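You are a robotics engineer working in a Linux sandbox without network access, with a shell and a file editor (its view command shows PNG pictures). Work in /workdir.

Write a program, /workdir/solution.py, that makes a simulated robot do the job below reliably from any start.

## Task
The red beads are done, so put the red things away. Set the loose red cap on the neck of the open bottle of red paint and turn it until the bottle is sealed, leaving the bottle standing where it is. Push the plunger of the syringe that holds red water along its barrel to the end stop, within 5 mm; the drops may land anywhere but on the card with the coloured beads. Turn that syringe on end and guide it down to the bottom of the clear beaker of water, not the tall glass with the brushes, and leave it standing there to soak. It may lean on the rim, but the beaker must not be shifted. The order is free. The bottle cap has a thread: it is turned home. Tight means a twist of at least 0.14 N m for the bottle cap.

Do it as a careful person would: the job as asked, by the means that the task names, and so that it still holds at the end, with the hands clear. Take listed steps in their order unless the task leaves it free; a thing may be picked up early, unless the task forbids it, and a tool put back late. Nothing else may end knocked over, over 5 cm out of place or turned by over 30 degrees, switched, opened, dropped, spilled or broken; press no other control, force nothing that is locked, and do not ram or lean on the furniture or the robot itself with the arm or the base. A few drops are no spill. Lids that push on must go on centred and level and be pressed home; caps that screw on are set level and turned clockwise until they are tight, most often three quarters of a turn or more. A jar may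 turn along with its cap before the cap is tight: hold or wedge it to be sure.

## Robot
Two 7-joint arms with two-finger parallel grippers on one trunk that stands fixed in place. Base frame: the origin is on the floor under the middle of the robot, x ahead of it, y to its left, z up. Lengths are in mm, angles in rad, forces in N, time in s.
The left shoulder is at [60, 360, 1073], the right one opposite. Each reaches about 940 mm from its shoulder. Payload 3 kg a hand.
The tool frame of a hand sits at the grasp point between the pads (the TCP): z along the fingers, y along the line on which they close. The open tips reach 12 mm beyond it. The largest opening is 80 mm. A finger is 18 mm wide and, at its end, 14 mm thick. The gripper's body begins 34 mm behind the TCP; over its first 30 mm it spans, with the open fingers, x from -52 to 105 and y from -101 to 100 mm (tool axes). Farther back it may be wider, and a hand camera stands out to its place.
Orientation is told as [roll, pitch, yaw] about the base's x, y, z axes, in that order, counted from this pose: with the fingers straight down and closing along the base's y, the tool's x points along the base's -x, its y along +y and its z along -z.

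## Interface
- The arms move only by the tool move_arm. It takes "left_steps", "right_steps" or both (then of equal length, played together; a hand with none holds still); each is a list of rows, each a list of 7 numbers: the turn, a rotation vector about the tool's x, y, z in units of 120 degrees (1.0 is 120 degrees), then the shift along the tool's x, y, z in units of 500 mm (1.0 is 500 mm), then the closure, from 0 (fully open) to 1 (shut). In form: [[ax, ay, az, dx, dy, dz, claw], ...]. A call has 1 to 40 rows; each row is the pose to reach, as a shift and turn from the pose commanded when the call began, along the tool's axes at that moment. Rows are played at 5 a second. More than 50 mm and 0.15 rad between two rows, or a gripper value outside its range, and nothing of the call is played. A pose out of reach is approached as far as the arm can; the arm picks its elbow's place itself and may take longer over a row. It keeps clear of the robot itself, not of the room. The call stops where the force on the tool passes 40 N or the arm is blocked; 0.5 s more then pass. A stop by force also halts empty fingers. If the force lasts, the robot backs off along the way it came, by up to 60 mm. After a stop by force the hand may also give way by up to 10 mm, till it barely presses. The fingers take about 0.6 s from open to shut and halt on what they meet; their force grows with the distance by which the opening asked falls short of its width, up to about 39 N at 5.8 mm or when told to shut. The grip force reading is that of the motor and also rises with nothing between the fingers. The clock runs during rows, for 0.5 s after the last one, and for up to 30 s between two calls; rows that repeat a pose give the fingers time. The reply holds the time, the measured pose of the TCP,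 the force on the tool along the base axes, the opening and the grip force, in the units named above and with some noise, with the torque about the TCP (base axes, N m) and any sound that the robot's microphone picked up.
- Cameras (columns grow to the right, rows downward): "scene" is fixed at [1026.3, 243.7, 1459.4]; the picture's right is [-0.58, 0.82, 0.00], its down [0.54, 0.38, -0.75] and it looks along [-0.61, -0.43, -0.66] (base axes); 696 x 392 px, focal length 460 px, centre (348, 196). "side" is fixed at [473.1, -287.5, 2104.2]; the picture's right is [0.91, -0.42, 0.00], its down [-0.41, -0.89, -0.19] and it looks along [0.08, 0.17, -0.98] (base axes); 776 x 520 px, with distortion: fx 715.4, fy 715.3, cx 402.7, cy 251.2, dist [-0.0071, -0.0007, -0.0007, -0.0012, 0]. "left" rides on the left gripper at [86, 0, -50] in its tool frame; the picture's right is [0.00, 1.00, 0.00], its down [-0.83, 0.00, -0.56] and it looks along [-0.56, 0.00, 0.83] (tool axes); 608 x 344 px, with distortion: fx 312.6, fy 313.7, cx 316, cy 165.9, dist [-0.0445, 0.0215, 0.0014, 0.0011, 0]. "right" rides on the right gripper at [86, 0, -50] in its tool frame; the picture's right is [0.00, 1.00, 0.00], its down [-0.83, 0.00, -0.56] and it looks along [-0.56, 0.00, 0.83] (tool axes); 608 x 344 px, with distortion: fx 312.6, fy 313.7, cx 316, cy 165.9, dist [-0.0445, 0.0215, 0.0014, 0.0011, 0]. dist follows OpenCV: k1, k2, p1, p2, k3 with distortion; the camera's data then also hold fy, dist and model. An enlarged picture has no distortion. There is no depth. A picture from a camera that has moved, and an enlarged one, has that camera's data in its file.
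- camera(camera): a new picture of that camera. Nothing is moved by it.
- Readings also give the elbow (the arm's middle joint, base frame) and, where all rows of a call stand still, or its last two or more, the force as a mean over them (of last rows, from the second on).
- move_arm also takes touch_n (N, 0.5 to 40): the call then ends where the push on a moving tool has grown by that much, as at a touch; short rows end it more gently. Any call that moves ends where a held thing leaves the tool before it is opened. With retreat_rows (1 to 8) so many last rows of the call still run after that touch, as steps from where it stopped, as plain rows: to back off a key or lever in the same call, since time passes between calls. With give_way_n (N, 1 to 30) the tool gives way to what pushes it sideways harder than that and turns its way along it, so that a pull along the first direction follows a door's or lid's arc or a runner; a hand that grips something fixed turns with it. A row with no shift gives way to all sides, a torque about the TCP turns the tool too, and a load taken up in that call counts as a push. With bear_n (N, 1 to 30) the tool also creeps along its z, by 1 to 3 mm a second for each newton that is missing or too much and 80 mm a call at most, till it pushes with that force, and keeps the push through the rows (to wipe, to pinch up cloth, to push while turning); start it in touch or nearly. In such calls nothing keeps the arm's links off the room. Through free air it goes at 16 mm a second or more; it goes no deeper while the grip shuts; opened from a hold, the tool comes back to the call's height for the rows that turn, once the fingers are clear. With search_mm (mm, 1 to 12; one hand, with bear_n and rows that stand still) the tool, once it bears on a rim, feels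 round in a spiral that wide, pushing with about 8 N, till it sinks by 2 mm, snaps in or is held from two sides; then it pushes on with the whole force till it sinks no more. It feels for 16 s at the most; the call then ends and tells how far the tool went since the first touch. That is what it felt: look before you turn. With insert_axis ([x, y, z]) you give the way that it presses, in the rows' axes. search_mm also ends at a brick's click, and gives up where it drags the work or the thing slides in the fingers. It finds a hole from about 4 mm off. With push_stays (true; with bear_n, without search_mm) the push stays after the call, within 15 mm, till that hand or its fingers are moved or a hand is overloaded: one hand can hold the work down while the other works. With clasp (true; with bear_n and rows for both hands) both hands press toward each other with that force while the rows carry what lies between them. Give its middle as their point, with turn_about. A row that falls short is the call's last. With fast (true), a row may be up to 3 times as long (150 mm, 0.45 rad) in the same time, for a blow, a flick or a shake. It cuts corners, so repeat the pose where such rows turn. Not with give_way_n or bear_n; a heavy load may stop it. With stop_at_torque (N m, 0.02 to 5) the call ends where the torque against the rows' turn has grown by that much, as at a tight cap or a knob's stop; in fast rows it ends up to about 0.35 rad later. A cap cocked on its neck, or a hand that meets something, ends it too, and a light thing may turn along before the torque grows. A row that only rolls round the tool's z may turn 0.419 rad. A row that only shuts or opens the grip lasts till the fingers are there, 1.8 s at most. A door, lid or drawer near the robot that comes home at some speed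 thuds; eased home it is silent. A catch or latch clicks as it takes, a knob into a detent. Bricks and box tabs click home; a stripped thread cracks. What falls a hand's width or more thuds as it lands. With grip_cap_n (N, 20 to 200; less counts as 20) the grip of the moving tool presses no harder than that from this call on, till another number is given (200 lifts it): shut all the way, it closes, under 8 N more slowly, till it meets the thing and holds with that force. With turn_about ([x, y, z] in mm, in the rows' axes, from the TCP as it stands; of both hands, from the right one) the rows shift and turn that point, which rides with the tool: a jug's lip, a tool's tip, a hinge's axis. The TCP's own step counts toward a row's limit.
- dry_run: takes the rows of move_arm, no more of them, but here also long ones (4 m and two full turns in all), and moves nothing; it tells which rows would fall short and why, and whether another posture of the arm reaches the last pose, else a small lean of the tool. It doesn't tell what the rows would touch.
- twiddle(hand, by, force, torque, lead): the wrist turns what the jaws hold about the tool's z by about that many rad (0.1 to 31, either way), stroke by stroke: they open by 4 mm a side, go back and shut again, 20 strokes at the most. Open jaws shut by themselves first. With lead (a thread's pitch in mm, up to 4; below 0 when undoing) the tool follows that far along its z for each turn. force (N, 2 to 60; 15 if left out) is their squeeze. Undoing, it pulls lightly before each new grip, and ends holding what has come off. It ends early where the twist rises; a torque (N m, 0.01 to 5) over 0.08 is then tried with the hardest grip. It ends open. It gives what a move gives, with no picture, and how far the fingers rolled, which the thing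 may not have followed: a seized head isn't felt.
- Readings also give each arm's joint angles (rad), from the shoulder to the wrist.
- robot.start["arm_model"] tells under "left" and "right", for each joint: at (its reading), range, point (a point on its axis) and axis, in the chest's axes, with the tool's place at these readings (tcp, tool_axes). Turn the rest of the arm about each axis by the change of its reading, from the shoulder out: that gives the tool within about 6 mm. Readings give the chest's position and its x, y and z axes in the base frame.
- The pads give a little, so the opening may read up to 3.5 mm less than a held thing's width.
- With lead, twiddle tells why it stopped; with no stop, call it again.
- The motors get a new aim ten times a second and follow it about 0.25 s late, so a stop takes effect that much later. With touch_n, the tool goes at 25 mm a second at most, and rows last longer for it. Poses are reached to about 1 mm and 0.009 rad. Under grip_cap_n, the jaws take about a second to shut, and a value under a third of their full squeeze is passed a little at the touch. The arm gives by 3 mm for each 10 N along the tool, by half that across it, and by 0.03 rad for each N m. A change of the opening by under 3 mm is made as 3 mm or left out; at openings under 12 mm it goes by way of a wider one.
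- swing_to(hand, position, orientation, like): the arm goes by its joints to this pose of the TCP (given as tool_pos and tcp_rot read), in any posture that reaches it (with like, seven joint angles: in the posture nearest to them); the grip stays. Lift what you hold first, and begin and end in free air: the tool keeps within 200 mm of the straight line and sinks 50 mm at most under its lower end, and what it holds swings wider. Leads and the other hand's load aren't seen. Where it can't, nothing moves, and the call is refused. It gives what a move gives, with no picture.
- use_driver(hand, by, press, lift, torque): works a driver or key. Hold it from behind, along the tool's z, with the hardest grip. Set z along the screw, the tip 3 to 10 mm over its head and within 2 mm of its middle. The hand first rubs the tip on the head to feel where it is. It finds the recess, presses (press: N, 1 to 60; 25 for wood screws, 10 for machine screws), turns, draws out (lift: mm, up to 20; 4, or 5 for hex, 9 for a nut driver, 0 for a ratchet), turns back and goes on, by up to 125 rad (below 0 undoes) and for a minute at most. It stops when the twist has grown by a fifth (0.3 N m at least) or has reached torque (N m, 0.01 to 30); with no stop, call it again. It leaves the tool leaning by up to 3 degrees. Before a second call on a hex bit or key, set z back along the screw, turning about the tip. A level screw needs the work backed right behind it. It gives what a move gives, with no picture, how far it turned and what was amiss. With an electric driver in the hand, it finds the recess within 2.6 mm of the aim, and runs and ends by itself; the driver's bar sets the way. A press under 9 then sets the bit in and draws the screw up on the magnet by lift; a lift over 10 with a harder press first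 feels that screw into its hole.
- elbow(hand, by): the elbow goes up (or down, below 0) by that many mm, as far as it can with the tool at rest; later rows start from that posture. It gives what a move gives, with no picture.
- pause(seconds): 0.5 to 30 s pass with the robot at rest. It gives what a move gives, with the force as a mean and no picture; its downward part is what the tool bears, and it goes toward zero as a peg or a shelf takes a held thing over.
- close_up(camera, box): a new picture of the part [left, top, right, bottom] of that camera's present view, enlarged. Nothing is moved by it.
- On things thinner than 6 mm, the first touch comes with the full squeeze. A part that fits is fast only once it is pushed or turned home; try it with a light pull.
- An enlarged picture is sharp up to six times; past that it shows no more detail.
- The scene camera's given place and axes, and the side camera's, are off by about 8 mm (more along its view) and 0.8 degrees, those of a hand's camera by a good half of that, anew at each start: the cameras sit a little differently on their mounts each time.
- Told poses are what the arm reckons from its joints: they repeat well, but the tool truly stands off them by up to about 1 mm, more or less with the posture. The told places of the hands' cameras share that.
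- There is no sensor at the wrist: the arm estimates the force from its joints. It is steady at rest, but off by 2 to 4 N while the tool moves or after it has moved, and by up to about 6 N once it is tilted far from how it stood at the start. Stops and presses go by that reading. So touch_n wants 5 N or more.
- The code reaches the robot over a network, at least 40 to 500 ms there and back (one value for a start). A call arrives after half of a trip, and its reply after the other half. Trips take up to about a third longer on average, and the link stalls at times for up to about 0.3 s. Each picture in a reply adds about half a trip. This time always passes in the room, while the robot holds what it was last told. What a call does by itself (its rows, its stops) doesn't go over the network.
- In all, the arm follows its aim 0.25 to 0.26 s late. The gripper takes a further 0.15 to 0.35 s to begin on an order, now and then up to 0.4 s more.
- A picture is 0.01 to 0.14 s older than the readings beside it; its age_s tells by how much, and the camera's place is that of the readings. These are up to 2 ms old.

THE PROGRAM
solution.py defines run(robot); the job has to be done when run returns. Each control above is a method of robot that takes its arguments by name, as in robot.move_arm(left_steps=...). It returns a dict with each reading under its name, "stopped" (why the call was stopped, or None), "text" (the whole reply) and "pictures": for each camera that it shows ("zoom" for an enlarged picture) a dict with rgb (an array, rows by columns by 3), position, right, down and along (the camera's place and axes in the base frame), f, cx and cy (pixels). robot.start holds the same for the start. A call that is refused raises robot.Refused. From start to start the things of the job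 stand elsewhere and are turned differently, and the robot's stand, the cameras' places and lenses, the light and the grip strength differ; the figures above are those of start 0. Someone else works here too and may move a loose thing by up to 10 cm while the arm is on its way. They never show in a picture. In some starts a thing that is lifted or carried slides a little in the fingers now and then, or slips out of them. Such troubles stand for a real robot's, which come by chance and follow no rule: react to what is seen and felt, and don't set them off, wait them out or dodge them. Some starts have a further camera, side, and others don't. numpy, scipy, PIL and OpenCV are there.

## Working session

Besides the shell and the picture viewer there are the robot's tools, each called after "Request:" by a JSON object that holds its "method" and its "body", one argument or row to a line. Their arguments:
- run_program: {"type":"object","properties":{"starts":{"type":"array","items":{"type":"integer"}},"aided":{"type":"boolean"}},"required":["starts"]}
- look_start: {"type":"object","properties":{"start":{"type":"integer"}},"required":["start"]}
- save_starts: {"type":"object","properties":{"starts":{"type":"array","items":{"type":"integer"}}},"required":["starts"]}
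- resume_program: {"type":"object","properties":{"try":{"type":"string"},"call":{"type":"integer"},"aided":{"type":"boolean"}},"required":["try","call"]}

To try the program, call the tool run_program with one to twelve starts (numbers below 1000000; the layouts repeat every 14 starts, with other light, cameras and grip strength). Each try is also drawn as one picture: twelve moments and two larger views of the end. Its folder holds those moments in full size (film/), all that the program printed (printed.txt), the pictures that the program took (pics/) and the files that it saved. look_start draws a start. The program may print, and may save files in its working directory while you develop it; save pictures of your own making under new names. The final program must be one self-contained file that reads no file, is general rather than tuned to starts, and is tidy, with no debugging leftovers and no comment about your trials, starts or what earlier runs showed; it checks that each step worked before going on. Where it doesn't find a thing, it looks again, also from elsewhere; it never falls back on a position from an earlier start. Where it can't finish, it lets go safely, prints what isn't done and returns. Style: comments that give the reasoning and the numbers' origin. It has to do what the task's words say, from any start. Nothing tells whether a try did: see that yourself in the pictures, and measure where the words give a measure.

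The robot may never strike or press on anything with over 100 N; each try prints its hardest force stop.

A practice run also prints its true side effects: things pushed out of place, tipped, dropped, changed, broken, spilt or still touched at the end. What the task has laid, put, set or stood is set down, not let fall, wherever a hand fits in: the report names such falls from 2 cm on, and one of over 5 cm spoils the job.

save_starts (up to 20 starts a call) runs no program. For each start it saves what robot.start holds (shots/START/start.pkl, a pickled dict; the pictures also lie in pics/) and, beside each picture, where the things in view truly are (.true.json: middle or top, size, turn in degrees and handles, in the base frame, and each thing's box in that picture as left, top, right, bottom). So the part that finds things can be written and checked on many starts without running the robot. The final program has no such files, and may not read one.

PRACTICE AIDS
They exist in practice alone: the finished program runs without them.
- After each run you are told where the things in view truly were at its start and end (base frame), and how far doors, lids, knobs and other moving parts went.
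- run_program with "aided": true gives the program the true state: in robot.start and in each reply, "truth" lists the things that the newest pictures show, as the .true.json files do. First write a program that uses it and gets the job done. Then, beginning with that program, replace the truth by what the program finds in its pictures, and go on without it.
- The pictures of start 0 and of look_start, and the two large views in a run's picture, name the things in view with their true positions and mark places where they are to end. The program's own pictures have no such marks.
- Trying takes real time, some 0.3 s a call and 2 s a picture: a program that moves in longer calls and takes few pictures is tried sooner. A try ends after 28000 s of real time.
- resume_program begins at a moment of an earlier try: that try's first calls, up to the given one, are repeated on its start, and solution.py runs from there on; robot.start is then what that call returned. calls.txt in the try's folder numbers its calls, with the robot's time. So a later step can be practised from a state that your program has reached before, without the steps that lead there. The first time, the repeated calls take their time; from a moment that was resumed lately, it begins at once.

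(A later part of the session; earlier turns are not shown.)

```bash
cd /workdir && head -c 29000 src/e_job.py
```

```text
# ------------------------------------------------------------------ the job

class Grip(NamedTuple):
    """A way to pick a thing off the table, told in the thing's own frame."""
    back: float         # how far behind the syringe's hub the fingers close
    yaw: float          # the hand's yaw against the thing's heading
    lean: float         # the hand's lean as it picks the thing up
    release: float      # and as it puts it down; the difference tips the thing over
    fit: bool           # whether the thing can be worked with in this grip


class Job:
    """The steps of the job, and what is known of the table and the things on it."""

    # Where the things can be: what the arms reach of the table, and 10 cm more.
    AREA_MIDDLE, AREA_HALF = (700, 0), (270, 600)
    # Poses (x, y from the hand's lane, z, yaw, tilt) that cover this area. The turned and
    # the tilted ones let the calibration tell the mount's errors apart.
    SURVEY = ((480, 0, 1100, 0, 0), (620, -60, 1050, 1.1, 0), (620, 0, 1060, 0, 0),
              (620, 60, 1050, -1.1, 0), (650, 0, 1020, 0, 0.4))
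    REACH = 795         # from the shoulder, for a hand that points down at the table
    SCORES = {"bottle": bottle_score, "beaker": beaker_score}
    # A full match scores 1; these lie between the things' own scores and the clutter's.
    LEAST_SCORE = {"cap": 0.6, "bottle": 0.72, "beaker": 0.66, "syringe": 0.6}
    # What the hand must keep clear of: the bottle with its cap, the beaker with its spout.
    COLUMNS = {"bottle": (BOTTLE_RADIUS, BOTTLE_HEIGHT + 7),
               "beaker": (BEAKER_RADIUS + 4, BEAKER_HEIGHT)}
    # The jaws' opening for a thing, and the width that they read on it (the pads give a little).
    JAWS = {"cap": (46, 26.7), "syringe": (28, 9.1), "flange": (32, 11.8)}
    # Heights of the TCP: the held cap, whose rim is 16 mm beyond it, 18 mm above the neck;
    # and the same cap seated on the neck.
    OVER_NECK, SEATED = BOTTLE_HEIGHT + 16 + 18, BOTTLE_HEIGHT + 16 - CAP_SINK
    HANDLE = (FLANGE + THUMB_REST) / 2      # the station where the syringe is held on end

    def __init__(self, robot):
        self.hands = [Hand(robot, side) for side in ("left", "right")]
        self.hands[0].partner, self.hands[1].partner = self.hands[::-1]
        self.table = 760.0      # an ordinary table; a first guess that need only be right to 3 cm
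        self.survey_shifts = cycle((0, -50, 30))
        self.overview = []
        self.places = {}        # the foot of each thing; of the syringe, the place under its hub
        self.points = {"cap": UP}   # the way that the cap's top and the needle point; None: unknown
        self.grip = None
        self.threaded = None    # the cap's turn on the thread; None while it is loose
        self.undone = {"bottle": "the bottle is not sealed",
                       "plunger": "the plunger is not at its stop",
                       "beaker": "the syringe does not stand in the beaker"}

    # ---- moving about

    def travel(self, hand, goal):
        """Go up, across above the bottle and the beaker, and down to the goal."""
        hanging = THUMB_REST if hand.holds == "flange" else 25
        height = self.table + BOTTLE_HEIGHT + 25 + hanging
        if hand.pose.place[2] < height - 5:
            hand.go(hand.within_reach(hand.pose.at_height(height)), step=35)
        hand.go(hand.within_reach(goal.at_height(max(height, goal.place[2]))))
        if goal.place[2] < height:
            hand.go(goal, step=35)

    def park(self, hand):
        """Take a hand high up on its own side, out of the other one's way."""
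        parked = Pose(vec(450, 420 * hand.sign, 1130), 0.0)
        if np.linalg.norm(hand.pose.place - parked.place) > 15:
            self.travel(hand, parked)

    def foot(self, name):
        return vec(*self.places[name], self.table)

    def middle(self, name):
        return self.foot(name) - 45 * self.points[name] if name == "syringe" else self.foot(name)

    def distance(self, hand, name):
        return apart(hand.shoulder, self.middle(name))

    def set_table(self, z, hands):
        """Take `z` as the table's height.

        Seen from above, an error of that height is the same as one of the camera's place
        along the tool (told here in camera axes), so the mounts go with it.
        """
        for hand in hands:
            hand.mount = hand.mount + (self.table - z) * vec(0, -0.56, 0.83, 0, 0, 0)
        self.table = z

    # ---- looking

    def survey(self):
        """Look the whole table over with both hands; the first time, calibrate as well."""
        shift, overview = next(self.survey_shifts), []
        for hand in self.hands:
            self.park(hand)
        for hand in self.hands:
            views = []
            for x, y, z, yaw, tilt in self.SURVEY:
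                self.travel(hand, Pose(vec(x + shift, y + 240 * hand.sign, z), yaw, vec(0, tilt, 0)))
                views.append(hand.look())
            self.park(hand)
            overview += views
            if not self.overview:
                result = calibrate(views, self.table)
                if result is None:
                    raise Trouble(f"the {hand.side} camera's views of the felt do not agree")
                hand.mount, level = result
                self.set_table(level, self.hands[:self.hands.index(hand)])
        self.overview = overview
        # Many views together make a weaker match trustworthy, and a close look follows anyway.
        self.note(overview, self.LEAST_SCORE, 0.38)

    def require(self, *names):
        """Survey the table, from other places each time, till these things have been seen."""
        for _ in range(3):
            if not all(name in self.places for name in names):
                self.survey()
        for name in names:
            if name not in self.places:
                raise Lost(f"the {name} is not to be seen")

    def note(self, views, names, least=None):
        """Bring the places of those things up to date that the views show; tell which."""
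        seen, area = [], (vec(*self.AREA_MIDDLE, self.table), self.AREA_HALF)
        for name in sorted(names):
            if name == "syringe":
                place, needle, score = find_syringe(views, self.table)
            elif name == "cap":
                place, score = find_cap(views, *area, self.points["cap"])
                # The paint is as red as the cap.
                if "bottle" in self.places and all(
                        behind_bottle(view, place, self.foot("bottle")) for view in views):
                    continue
            else:
                place, _ = best_place(views, self.SCORES[name], *area, 2.5)
                place, score = best_place(views, self.SCORES[name], place, 3, 0.5)
            if score >= (least or self.LEAST_SCORE[name]):
                seen.append(name)
                self.places[name] = place[:2]
                if name == "syringe":
                    self.points[name] = needle
        return seen

    def find(self, hand, name):
        """See a thing, and what stands round it, from high up; from other sides if need be."""
        self.park(hand.partner)
        for again in range(3):
            if again:
                self.survey()
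            for swing in (0, 0.9, -0.9):
                yaw = hand.bearing(self.middle(name)) + swing
                self.travel(hand, Pose(self.middle(name) - 80 * heading(yaw) + 270 * UP, yaw))
                if name in self.note([hand.look()], {name, *self.COLUMNS}):
                    return
        raise Lost(f"the {name} is not to be seen")

    def hover(self, hand, name, height, swing):
        """Get right above the bottle or the beaker, even if it is moved meanwhile; the view."""
        for _ in range(4):
            above = Pose(self.foot(name) + height * UP, hand.bearing(self.foot(name)) + swing)
            if apart(hand.pose.place, above.place) < 20:
                hand.go(above)
            else:
                self.travel(hand, above)
            view = hand.look()
            if not self.note([view], [name], 0.6):
                self.find(hand, name)
            elif apart(self.places[name], hand.pose.place) < 8:
                return view
        raise Trouble(f"the {hand.side} hand did not get above the {name}")

    def inspect_cap(self, hand):
        """Look at a fallen cap from four sides to learn how it lies."""
        foot, views = self.foot("cap"), []
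        for swing in (-1.2, -0.4, 0.4, 1.2):
            self.travel(hand, Pose(foot + 160 * UP, hand.bearing(foot) + swing))
            views.append(hand.look())
        foot, self.points["cap"] = cap_lie(views, foot)
        self.places["cap"] = foot[:2]

    def free_spot(self, near, hands, without):
        """A place on bare felt, away from the other things and easy to reach."""
        step = 4
        grid = level_grid(vec(*self.AREA_MIDDLE, self.table), self.AREA_HALF, step)
        felt = bare_felt(self.overview, grid).astype(np.uint8)
        room = step * cv2.distanceTransform(felt, cv2.DIST_L2, 5)

        def away(place):
            return np.linalg.norm((grid - place)[..., :2], axis=-1)

        # The tall things count as wider, since the hand's body has to stay clear of them too.
        for name, size in (("cap", 20), ("syringe", 80), ("bottle", 85), ("beaker", 100)):
            if name != without and name in self.places:
                room = np.minimum(room, away(self.middle(name)) - size)
        merit = np.minimum(room, 95) - 0.08 * away(near)
        for hand in hands:
            merit -= 3 * (away(hand.shoulder) - (self.REACH - 55)).clip(0)
        return grid[np.unravel_index(merit.argmax(), merit.shape)]

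    # ---- picking up and putting down

    def grip_pose(self, hand, name, grip):
        """The hand's pose for a grip; None where the wrist cannot turn that way."""
        points = self.points[name]
        height = cap_middle(points) if name == "cap" else AXIS_HEIGHT
        aim = self.foot(name) - grip.back * points + height * UP
        yaw = hand.wrist_yaw(aim, compass(points) + grip.yaw)
        if yaw is None:
            return None
        pose = leaning(aim, yaw, grip.lean)
        # The thing lies 8 mm beyond the TCP, or as much more as keeps the tips off the table.
        depth = max(8, (tips_below(grip.lean) + 0.6 - height) / math.cos(grip.lean))
        return pose.shifted(-depth * pose.axes[:, 2])

    def room_for(self, hand, name, pose):
        """The hand's clearance in a pose, with the jaws open for that thing."""
        if pose is None or hand.spare_reach(pose) < 0:
            return -math.inf
        columns = [(self.foot(other), *size) for other, size in self.COLUMNS.items()
                   if other in self.places]
        return hand_clearance(pose, self.JAWS[name][0], columns)

    def grips(self, name):
        if name == "syringe":
            # To work with: by the barrel's back half, with the camera over the needle.
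            return [Grip(station - HUB, yaw, lean, lean, yaw > 0 and lean == 0 and station >= 70)
                    for station in (86, 78, 70, 62, 54) for yaw in (math.pi, 0)
                    for lean in (0, 0.17, 0.3, -0.3, -0.55)]
        top, all_round = self.points["cap"][2], np.arange(0, math.tau, 0.1)
        if top > 0:
            return [Grip(0, yaw, lean, lean, lean == 0)
                    for yaw in all_round for lean in (0, 0.17, 0.3, 0.5)]
        # A fallen cap is tipped as far as the hand can lean at the table, and settles by itself:
        # from its side on to its rim, from upside down on to its side.
        return ([Grip(0, yaw, lean, -0.85, False) for yaw in (all_round if top else [math.pi])
                 for lean in (0.5, 0.3, 0)]
                + [Grip(0, yaw, lean, 0.6, False) for yaw in (all_round if top else [0])
                   for lean in (-0.7, -0.5, -0.3, 0)])

    def choose_grip(self, hand, name):
        """The grip to work with if the hand has room for it; else one to move the thing by."""
        def merit(grip):
            pose = self.grip_pose(hand, name, grip)
            room = self.room_for(hand, name, pose)
            if room < 4:
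                return -math.inf
            return (min(room, 22) + 30 * (grip.fit and room > 8) + 40 * abs(grip.lean - grip.release)
                    + grip.back / 20 - 8 * abs(grip.lean) - abs(pose.yaw - hand.pose.yaw))

        grip = max(self.grips(name), key=merit)
        if merit(grip) == -math.inf:
            raise Trouble(f"the {hand.side} hand has no room to grip the {name}")
        return grip

    def pick(self, hand, name):
        """Pick a thing up. False if it no longer lay where the grip was planned."""
        self.find(hand, name)
        if self.distance(hand, name) > max(self.REACH, self.distance(hand.partner, name)):
            return False
        if self.points[name] is None:
            self.inspect_cap(hand)
        self.grip = grip = self.choose_grip(hand, name)
        hand.open(self.JAWS[name][0])
        pose = planned = self.grip_pose(hand, name, grip)
        for rise in (145, 45) if grip.fit else (145,):
            above = Pose(pose.place + rise * UP, pose.yaw)
            if rise > BOTTLE_HEIGHT:
                # The camera looks back under the hand, so from high up the hand stands off a little.
                self.travel(hand, above.shifted(25 * above.axes[:, 0]))
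            else:
                hand.descend(above)
            seen = self.note([hand.look()], {name, *self.COLUMNS})
            pose = self.grip_pose(hand, name, grip)
            if (name not in seen or self.room_for(hand, name, pose) < 3
                    or apart(pose.place, planned.place) > 12):
                return False
        if not grip.fit:
            hand.descend(pose.shifted(35 * UP))
        hand.settle(pose.shifted(12 * UP))
        # The fingertips feel for the table on both sides of the thing.
        met = hand.touch((self.table + tips_below(grip.lean) - 8 - hand.pose.place[2]) * UP)
        error = hand.pose.place[2] - tips_below(grip.lean) - self.table
        if not met or abs(error) > 5.5:
            raise Trouble(f"the fingers did not meet the table beside the {name}")
        if grip.lean == 0:
            self.set_table(self.table + error, self.hands)
        hand.settle(pose.shifted(error * UP))
        hand.grasp(name, self.JAWS[name][1])
        return True

    def put_down(self, hand, *other_hands):
        """Set what the hand holds on a free spot, lying as it is best picked again."""
        held = hand.holds
        name = "cap" if held == "cap" else "syringe"
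        lean = -1.1 if held == "flange" else self.grip.release
        spot = self.free_spot(self.middle(name), [hand, *other_hands], name)
        # Best the hand leans in towards its shoulder, and a syringe lies across the table.
        best = hand.bearing(spot) + math.pi * (lean < 0)
        if held == "syringe":
            best = hand.sign * math.pi / 2 - self.grip.yaw

        def merit(yaw):
            room = self.room_for(hand, name, leaning(spot + 20 * UP, yaw, lean))
            return min(room, 30) - 8 * abs(math.remainder(yaw - best, math.tau))

        yaw = max(np.linspace(*hand.yaws(spot), 60), key=merit)
        self.travel(hand, leaning(spot + (65 if held == "flange" else 40) * UP, yaw, lean))
        hand.touch(-45 * UP)
        self.places[name] = spot[:2]
        if name == "syringe":
            self.points[name] = heading(yaw)
        else:
            self.points[name] = UP if lean == self.grip.lean else None
        hand.open(self.JAWS[held][0])
        hand.go(hand.pose.shifted(40 * UP), step=20)

    def take(self, hand, name):
        """Get a thing into the grip to work with, first moving it into the open if need be."""
        for _ in range(8):
            mover = min((hand, hand.partner), key=lambda h: max(self.distance(h, name), self.REACH))
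            if self.pick(mover, name):
                if self.grip.fit and mover is hand:
                    return
                self.put_down(mover, hand)
        raise Trouble(f"the {name} could not be taken")

    # ---- the cap

    def close_bottle(self):
        self.require("cap", "bottle")
        hand = min(self.hands, key=lambda h: max(self.distance(h, "bottle"),
                                                 min(self.distance(h, "cap"), self.REACH)))
        if self.threaded is None:
            self.take(hand, "cap")
            rest = self.seat_cap(hand)
        else:
            self.park(hand.partner)
            self.hover(hand, "bottle", self.OVER_NECK, 0)
            self.sight_top(hand)
            rest = self.regrip(hand)
        self.tighten(hand, rest)
        self.leave_bottle(hand)
        print(f"The cap is tight after {math.degrees(self.threaded):.0f} degrees.")
        del self.undone["bottle"]

    def sight_top(self, hand):
        """The place of the cap on the bottle, seen from just above."""
        rim = self.foot("bottle") + (BOTTLE_HEIGHT - CAP_SINK - 2) * UP
        for _ in range(3):
            place, score = find_cap([hand.look(in_hand=True)], rim, 8, UP)
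            if score > 0.5:
                return place
            hand.go(hand.pose._replace(yaw=hand.pose.yaw + math.copysign(
                0.9, np.mean(hand.yaws(rim)) - hand.pose.yaw)))
        self.threaded, hand.dropped = None, "cap"
        raise Trouble("the cap is not to be seen on the bottle")

    def leave_bottle(self, hand):
        """Lift the open hand off and see that the capped bottle stands still."""
        round_cap = hand.pose
        for _ in range(3):
            hand.go(hand.within_reach(round_cap.at_height(self.table + self.OVER_NECK)), step=15)
            tops = [self.sight_top(hand) for _ in range(3)]
            if all(apart(*pair) < 1 for pair in combinations(tops, 2)):
                return
            hand.go(round_cap, step=15)
            self.ease_off(hand)

    def ease_off(self, hand):
        """Let go of the cap by way of a narrow gap.

        A bottle that is left a degree off its upright rolls round on its rim and wanders;
        between pads 1.5 mm away it comes to rest.
        """
        hand.open(2 * CAP_RADIUS + 3)
        hand.play([hand.pose] * 7)
        hand.open(self.JAWS["cap"][0])

    def sight_neck(self, hand, swing):
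        view = self.hover(hand, "bottle", self.OVER_NECK, swing)
        neck, edge = best_place([view], collar_edge, self.foot("bottle"), 4, 0.1)
        return neck if edge > 0.2 else self.foot("bottle")

    def seat_cap(self, hand):
        """Set the cap level on the neck, with the wrist wound back for the turn.

        Tells the force reading of the free hand, from which the push is counted.
        """
        for _ in range(4):
            # Seen from two opposite sides, what is left of the camera's errors cancels.
            first, second = (self.sight_neck(hand, hand.swings[1] - back) for back in (math.pi, 0))
            if apart(first, second) > 4:
                continue
            depth = cap_depth(hand.look(in_hand=True), hand.pose)
            on_rim = Pose((first + second) / 2 + (BOTTLE_HEIGHT + depth) * UP, hand.pose.yaw)
            hand.settle(on_rim.shifted(5 * UP), 0.4)
            rest = hand.force
            for swing in (0, 1, -1, None):
                if not hand.touch((on_rim.place[2] - CAP_SINK - 6 - hand.pose.place[2]) * UP, 6):
                    break
                if hand.pose.place[2] < on_rim.place[2] - CAP_SINK / 2:
                    # From here on the cap belongs to the bottle and would lift it.
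                    hand.holds, self.threaded = None, 0.0
                    self.places["bottle"] = hand.pose.place[:2]
                    return rest
                if swing is not None:
                    self.hook_cap(hand, depth, -heading(hand.bearing(on_rim.place) + swing))
            hand.go(on_rim.shifted(18 * UP), step=10)
        raise Trouble("the cap did not go over the neck")

    @staticmethod
    def hook_cap(hand, depth, side):
        """Bring a cap that stands on the neck's rim over the neck.

        The play is under a millimetre, and rubbing would only drag the light bottle along.
        So the cap is tipped, its low side is sunk outside the neck and drawn against it,
        and it is levelled again, 3 mm deep and well above the thread. That takes up 2 mm
        of error in any direction.
        """
        top, yaw = hand.pose.place - depth * UP, hand.pose.yaw

        def pose(tip, outward, sunk):
            tilt = tip * np.cross(UP, side)
            low_edge = turn(tilt) @ (CAP_BORE * side - depth * UP)
            return Pose(top + (CAP_BORE + outward) * side - sunk * UP - low_edge, yaw, tilt)

        way = ((0, 0, 0), (0, 0, -3), (0.35, 2.5, -3), (0.35, 2.5, 3), (0.35, -2, 3), (0, -2, 3), (0, 0, 3))
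        if hand.play([pose(*row) for a, b in zip(way, way[1:]) for row in np.linspace(a, b, 7)[1:]],
                     touch_n=10):
            hand.go(hand.pose.shifted(8 * UP))
            hand.go(pose(0, 0, -4))

    def tighten(self, hand, rest):
        """Turn the cap while pressing the bottle on the felt, till the bottle turns too."""
        for _ in range(4):
            if self.stroke(hand, rest):
                # A cap that binds within the first half turn is not home but cocked.
                if self.threaded < 2.5:
                    break
                return
            rest = self.regrip(hand)
        raise Trouble("the cap did not come tight")

    def regrip(self, hand):
        """Wind the open hand back and grip the cap on the bottle; the free hand's force."""
        place = self.foot("bottle") + (self.SEATED - THREAD_PITCH * self.threaded / math.tau) * UP
        hand.open(self.JAWS["cap"][0])
        hand.settle(Pose(place, hand.pose.yaw))
        hand.settle(Pose(place, hand.yaws(place)[1]))
        rest = hand.force
        hand.grasp("cap", self.JAWS["cap"][1])
        hand.holds = None
        return rest

    def press(self, hand, rest, newtons, roll=0.0):
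        """A step towards pressing straight down with that force, turning by `roll`."""
        felt = hand.force - rest
        astray = hand.pose.place[:2] - self.places["bottle"]
        # The arm gives by 0.3 mm a newton along the tool and by half that across it. Yielding
        # to most of the side force, with a weak pull to the middle, keeps the bottle upright.
        # As the load comes off, the side force that is read is only the joints' friction.
        aside = 0.1 * felt[:2] - 0.15 * astray if newtons else -0.5 * astray
        shift = vec(*aside, np.clip(0.3 * (felt[2] - newtons), -3, 4))
        hand.go(Pose(hand.pose.place + shift, hand.pose.yaw + roll))

    def stroke(self, hand, rest):
        """Turn the cap as far as the wrist goes and let go; True if the cap is home.

        The torque reading is too coarse for 0.14 N m, so the label is watched instead:
        the cap is home once the pressed bottle has followed it for three steps.
        """
        def label():
            return label_strip(hand.look(), vec(*hand.pose.place[:2], self.table))

        def pressed():
            return (hand.force - rest)[2] > force - 4

        step, force, strip = 0.2, PRESS, label()
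        last_yaw, dragged, following = hand.yaws(hand.pose.place)[0], 0.0, 0
        try:
            for _ in range(70):
                slid_up = hand.pose.place[2] < self.table + self.SEATED - 7
                if following == 3 or hand.pose.yaw < last_yaw + step or slid_up:
                    break
                if apart(hand.pose.place, self.places["bottle"]) > 6:
                    raise Trouble("the bottle leans or slides under the push")
                yaw = hand.pose.yaw
                try:
                    self.press(hand, rest, force, -step * pressed())
                except Blocked:
                    force = max(force - 1, 30)
                rolled = yaw - hand.pose.yaw
                if rolled > step / 2:
                    before, strip = strip, label()
                    turned = label_turn(before, strip) or 0.0
                    turned *= turned > 0.05      # less is the match's own scatter
                    dragged += turned
                    self.threaded += rolled - turned
                    following = following + 1 if turned > 0.7 * rolled and pressed() else 0
            return following == 3
        finally:
            self.release_cap(hand, rest, dragged)

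    def release_cap(self, hand, rest, turn_back):
        """Take the load off, turn the bottle back to how it stood, and let go."""
        self.places["bottle"] = hand.pose.place[:2]
        for _ in range(10):
            if (hand.force - rest)[2] > 3:
                self.press(hand, rest, 0)
        if turn_back:
            hand.go(Pose(vec(*self.places["bottle"], hand.pose.place[2]), hand.pose.yaw + turn_back))
        self.ease_off(hand)

    # ---- the syringe

    def soak_syringe(self):
        """One hand holds the barrel; the other pushes the plunger and takes the syringe on end."""
        self.require("syringe", "beaker")
        taker = next((hand for hand in self.hands if hand.holds == "flange"), None)
        if taker is None:
            taker = min(self.hands, key=lambda h: max(
                self.distance(h, "beaker"), min(self.distance(h.partner, "syringe"), self.REACH)))
            self.take(taker.partner, "syringe")
            self.empty_syringe(taker.partner, taker)
            self.hand_over(taker.partner, taker)
        self.stand_in_beaker(taker)

    def sight_hub(self, holder):
        """Correct the grip by where the hub is seen; the syringe may slide in the fingers."""
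        ahead, aside, _ = holder.pose.axes.T
        shift = hub_shift(holder.look(in_hand=True), self.on_syringe(holder, HUB).place, ahead, aside)
        if shift is None or abs(shift) > 10:
            raise Trouble("the syringe is out of place in the fingers")
        self.grip = self.grip._replace(back=self.grip.back + shift)

    def on_syringe(self, holder, station):
        """The other hand's pose with its TCP at a station, pointing along the held syringe."""
        ahead, _, deep = holder.pose.axes.T
        place = holder.pose.place + (self.grip.back + HUB - station) * ahead + 8 * deep
        return Pose(place, 0.0, vec(holder.sign * math.pi / 4, 0, 0))

    def empty_syringe(self, holder, taker):
        """Push the plunger home with the other hand's shut fingers.

        The hands lean by 45 degrees, each from its own side. The needle then points down at
        bare felt and across the table, never out towards the card with the beads.
        """
        spot, side = self.free_spot(vec(620, 0, 0), self.hands, "syringe"), holder.sign
        self.travel(holder, Pose(spot + 190 * UP, -side * math.pi / 2, vec(-side * math.pi / 4, 0, 0)))
        self.sight_hub(holder)
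        taker.shut()
        self.travel(taker, self.on_syringe(holder, THUMB_REST + PLUNGER_TRAVEL + TIP + 60))
        taker.settle(self.on_syringe(holder, THUMB_REST + PLUNGER_TRAVEL + TIP + 6), 0.8)
        for newtons in (10, 18, 30):
            # The way goes on past the stop by what the two arms give.
            beyond = self.on_syringe(holder, THUMB_REST + TIP - 8 - 0.6 * newtons)
            met = taker.touch(beyond.place - taker.pose.place, newtons)
            self.sight_hub(holder)
            stop = self.on_syringe(holder, THUMB_REST + TIP)
            short = (stop.place - taker.pose.place) @ taker.pose.axes[:, 2]
            if not met or short < -6:
                raise Trouble("the fingers missed the plunger")
            if short < 2.5:
                print(f"The plunger meets its stop {short:+.1f} mm from where it is due.")
                self.undone.pop("plunger", None)
                return
        raise Trouble(f"the plunger sticks {short:.0f} mm before its stop")

    def hand_over(self, holder, taker):
        """The pushing hand takes the syringe by its flange and thumb rest, along its fingers."""
        taker.go(self.on_syringe(holder, THUMB_REST + TIP + 15))
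        taker.open(self.JAWS["flange"][0])
        taker.go(self.on_syringe(holder, self.HANDLE), step=8)
        taker.settle(self.on_syringe(holder, self.HANDLE), 1.2)
        taker.grasp("flange", self.JAWS["flange"][1])
        holder.open(32)
        ahead, _, deep = holder.pose.axes.T
        holder.go(holder.pose.shifted(30 * ahead - 70 * deep), step=25)

    def stand_in_beaker(self, hand):
        """Lower the hanging syringe till the needle meets the bottom, and let it lean."""
        self.find(hand, "beaker")
        self.hover(hand, "beaker", self.HANDLE + BEAKER_HEIGHT + 15, 0)
        stood = self.foot("beaker")
        bottom = Pose(stood + (self.HANDLE + BEAKER_FLOOR) * UP, hand.pose.yaw)
        hand.go(bottom.shifted(25 * UP), step=15)
        if best_place([hand.look(in_hand=True)], beaker_sco
```

```bash
cd /workdir && tail -c +29001 src/e_job.py
```

```text
re, stood, 10, 0.5)[1] < 0.35:
            raise Trouble("the beaker is no longer under the hand")
        if not hand.touch(-37 * UP):
            raise Trouble("the needle did not meet the beaker's bottom")
        # In two steps, so that the syringe leans on a finger first and is eased to the rim.
        hand.open(24)
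        hand.open(70)
        hand.go(hand.pose.shifted(60 * UP), step=15)
        self.places["syringe"] = stood[:2]
        # The hub is paler under water, and from one side the flange hides it.
        for swing in (0, 1.2, -1.2):
            hand.go(hand.pose._replace(yaw=bottom.yaw + swing))
            view = hand.look()
            hubs = blue_spots(view, self.table + BEAKER_FLOOR + HUB, 0.23)
            if any(apart(hub, stood) < BEAKER_RADIUS for hub in hubs):
                self.undone.pop("beaker")
                if self.note([view], ["beaker"]) and apart(self.places["beaker"], stood) > 5:
                    print("The beaker has shifted.")
                return
        raise Trouble("the syringe is not to be seen in the beaker")

    # ---- after a trouble

    def clear_hands(self, keep):
        """Take the hands out of the way, an empty one first, and set down what they hold."""
        for hand in sorted(self.hands, key=lambda h: h.holds is not None):
            if hand.dropped:
                name, hand.dropped = "cap" if hand.dropped == "cap" else "syringe", None
                self.places[name] = hand.pose.place[:2]
                if name == "cap":
                    self.points[name] = None
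            if hand.holds is None and hand.pose.place[2] < self.table + 290:
                if hand.claw == 1:
                    hand.open(hand.width + 18)
                hand.go(hand.within_reach(hand.pose.shifted(-30 * hand.pose.axes[:, 2])), step=20)
            elif hand.holds not in (None, keep):
                self.put_down(hand)
            self.park(hand)

    def tidy(self, keep=None):
        for _ in range(3):
            try:
                return self.clear_hands(keep)
            except Trouble as trouble:
                print(f"While clearing the hands, {trouble}.")

    def attempt(self, step):
        """Do a step, beginning it anew after each trouble, and leave the hands empty and clear."""
        for _ in range(6):
            try:
                step()
                break
            except Trouble as trouble:
                print(f"Trouble: {trouble}.")
                if isinstance(trouble, Lost):
                    break
                # A syringe that hangs from the hand is ready for the beaker as it is.
                self.tidy(keep="flange")
        self.tidy()


def run(robot):
    job = Job(robot)
    job.attempt(job.close_bottle)
    job.attempt(job.soak_syringe)
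    for what in job.undone.values():
        print(f"Not done: {what}.")
```

```bash
cd /workdir && cat dev/t_cal2.py; cat dev/wrap.py; ls runs | tail -20; ls runs/021_start36 runs/021_start36/pics | head -60; python3 dev/t_cal2.py runs/021*
```

```text
import pickle, sys, glob, numpy as np
sys.path.insert(0,'/workdir')
from solution import *
import solution
for r in sys.argv[1:]:
    S=pickle.load(open(r+'/shots.pkl','rb'))
    o=[]
    for h in ('left','right'):
        sv=[s for s in S if 'survey' in s['where'] and s['h']==h][:5]
        views=[View(s['pic'],np.zeros(6)) for s in sv]
        m,l=calibrate(views,760.)
        M=felt_matches(views,l,4)
        g=np.concatenate([(a.on_level(ra,l)-b.on_level(rb,l))[:,:2] for a,ra,b,rb in M])
        o.append(f"{h[0]} {m[:3].round(1)} {(m[3:]*1e3).round(0)} z{l:.1f} n{len(g)} sp{np.median(abs(g)):.2f}")
    sn=[s for s in S if 'sight_neck' in s['where'] and s['where'].endswith('hover>look')][:2]
    e=[]
    for s in sn:
        v=View(s['pic'],s['mount']); b=vec(*s['T']['bot'][:2],s['table'])
        e.append(best_place([v],collar_edge,b,6,0.1)[0])
    d=(e[0]-e[1])/2; ax=Rotation.from_euler('xyz',sn[0]['rot']).as_matrix()@DOWN
    print(r[9:],' '.join(o),'tab',round(sn[0]['table'],1),'neck err tool',(d@ax)[:2].round(1))


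# ---- development only: log every call
import sys as _sys, traceback as _tb, pickle as _pk
_run = run
_NAMES = {'bottle cap': 'cap', 'bottle of red watercolour': 'bot', 'blue-hub syringe': 'syr', 'blue-hub syringe plunger': 'plu', 'lab beaker': 'bea'}
class _Spy:
    def __init__(s, r):
        s.r = r; s.start = r.start; s.Refused = r.Refused; s.f = open('log.txt', 'w'); s.n = 0; s.T = {}; s.last = r.start; s.shots = []
    def where(s):
        return '>'.join(f.name for f in _tb.extract_stack() if f.name not in ('run', '<module>', 'call', 'where', 'play', '<genexpr>', 'go', '<lambda>', 'attempt') and f.filename == _tb.extract_stack()[-1].filename)
    def __getattr__(s, name):
        def call(**kw):
            L = getattr(s.r, name)(**kw); s.n += 1
            h = kw.get('camera') or ('left' if 'left_steps' in kw else 'right')
            tr = ''
            for t in L.get('truth') or []:
                k = _NAMES.get(t['name'])
                if k:
                    v = (t['now'],) if k == 'plu' else (*[int(x) for x in t['centre']], int(t['yaw']), t['tilt'])
                    if s.T.get(k) != v: s.T[k] = v; tr += f' {k}{v}'.replace(', ', ',')
            if name == 'camera':
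                line = f'cam {h}'
                s.shots.append(dict(n=s.n, h=h, where=s.where(), pic=L['pictures'][h], T=dict(s.T), pos=s.last.get(h + '_tool_pos'), rot=s.last.get(h + '_tcp_rot'),
                                    mount=[x.mount for x in _JOB[0].hands if x.side == h][0], table=_JOB[0].table))
            elif name in ('move_arm', 'pause'):
                s.last = L
                o = {k: v for k, v in kw.items() if not k.endswith('steps')}
                ex = ' | '.join(l for l in L['text'].split('\n') if not l.startswith(('left_', 'right_', 'chest', 'time', 'left joints', 'right joints', 'truth')))
                line = f"{h[0]} {L[h+'_tool_pos']} {L[h+'_tcp_rot']} F{L[h+'_force']} Tz{L[h+'_wrist_torque'][2]} w{L[h+'_grip_width']} {o or ''} {L['stopped'] or ''} {ex[:200] if 'as was asked' not in ex else ''}".replace(', ', ',')
            else: line = name + ' ' + str(L.get('text'))[:200]
            s.f.write(f"{s.n} t{L.get('time')} {s.where()} {line}{tr}\n"); s.f.flush()
            return L
        return call
_JOB = []
_init = Job.__init__
def _init2(self, robot): _JOB.append(self); _init(self, robot)
Job.__init__ = _init2
_print = print
def run(robot):
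    global print
    spy = _Spy(robot)
    def print(*a): _print(*a); spy.f.write('## ' + ' '.join(map(str, a)) + '\n')
    try: _run(spy)
    finally:
        _pk.dump(spy.shots, open('shots.pkl', 'wb')); spy.f.close()
018_start21
018_start27
018_start30
019_start10
019_start21
019_start27
019_start30
020_start30
021_start31
021_start32
021_start33
021_start34
021_start35
021_start36
021_start37
021_start38
021_start39
021_start40
021_start41
021_start42
runs/021_start36:
calls.txt
film
film.png
log.txt
pics
printed.txt
shots.pkl
solution.py

runs/021_start36/pics:
000_left.json
000_left.png
000_right.json
000_right.png
000_scene.json
000_scene.png
000_side.json
000_side.png
005_left.json
005_left.png
007_left.json
007_left.png
010_left.json
010_left.png
012_left.json
012_left.png
015_left.json
015_left.png
018_right.json
018_right.png
021_right.json
021_right.png
023_right.json
023_right.png
026_right.json
026_right.png
028_right.json
028_right.png
033_right.json
033_right.png
036_right.json
036_right.png
040_right.json
040_right.png
056_right.json
056_right.png
060_right.json
060_right.png
064_right.json
064_right.png
068_right.json
068_right.png
072_right.json
072_right.png
076_right.json
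076_right.png
080_right.json
080_right.png
084_right.json
start31 l [-2.7 -1.4 10.1] [ 2. -4.  6.] z760.8 n503 sp0.20 r [-5.9  3.1 -2.5] [11.  3. -2.] z760.5 n660 sp0.11 tab 759.8 neck err tool [-0.4  0.4]
start32 l [-0.9  1.1 -8.5] [-12.  -6.  -2.] z761.6 n570 sp0.13 r [-2.8  3.  -4.3] [-6.  4. -0.] z759.2 n545 sp0.17 tab 759.3 neck err tool [-0.3  0.4]
start33 l [-2.2 -2.3  4.8] [3. 6. 1.] z760.3 n630 sp0.10 r [ 2.8 -0.1 -2.2] [ 0. -2.  6.] z760.9 n634 sp0.17 tab 759.3 neck err tool [ 0.7 -0.2]
start34 l [1.7 3.5 2.7] [-5.  1.  6.] z760.8 n527 sp0.14 r [ 0.9 -0.9  9.6] [2. 7. 8.] z759.4 n533 sp0.19 tab 759.4 neck err tool [-0.6  0.1]
start35 l [0.2 3.3 1.6] [ 2.  7. -9.] z761.0 n525 sp0.12 r [ 4.2  0.2 -7. ] [1. 3. 2.] z760.2 n649 sp0.09 tab 759.2 neck err tool [ 0.3 -0.2]
start36 l [ 0.4  0.7 -2.1] [-6.  2.  1.] z759.8 n500 sp0.21 r [ 1.9 -2.5  8.3] [ -2. -14.   2.] z760.3 n557 sp0.43 tab 759.1 neck err tool [1.8 1.7]
start37 l [ 1.  -0.4  2.7] [5. 1. 4.] z760.8 n586 sp0.16 r [-2.4 -5.9 -1.6] [-4.  1.  7.] z760.1 n588 sp0.26 tab 759.9 neck err tool [0.9 0. ]
start38 l [ 0.7 -2.5  2.8] [ 3.  2. -5.] z760.4 n595 sp0.15 r [ 2.3  1.8 -3.4] [-1.  8. -8.] z760.1 n697 sp0.16 tab 759.5 neck err tool [0.4 0.2]
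start39 l [ 4.4  5.2 -5.1] [-3.  5.  2.] z760.5 n593 sp0.10 r [0.5 0.5 2.2] [ 8.  1. -4.] z758.8 n593 sp0.20 tab 759.5 neck err tool [-0.5  0.1]
start40 l [-0.7  0.2  2.9] [-2. -1. -3.] z760.9 n653 sp0.09 r [ 0.   5.7 -9.5] [ 1.  6. -5.] z760.9 n667 sp0.12 tab 759.8 neck err tool [0.  0.3]
start41 l [-1.3  3.1 -4.7] [-0.  6. -0.] z761.1 n628 sp0.16 r [ 1.7  8.9 -5.1] [1. 6. 3.] z760.3 n719 sp0.19 tab 759.3 neck err tool [0.2 0.6]
start42 l [-1.3  0.8 -1.6] [ 0. 15.  1.] z760.1 n537 sp0.20 r [-3.3  0.2  5.9] [-2. -1.  0.] z759.6 n487 sp0.15 tab 759.2 neck err tool [0.8 0.5]
```

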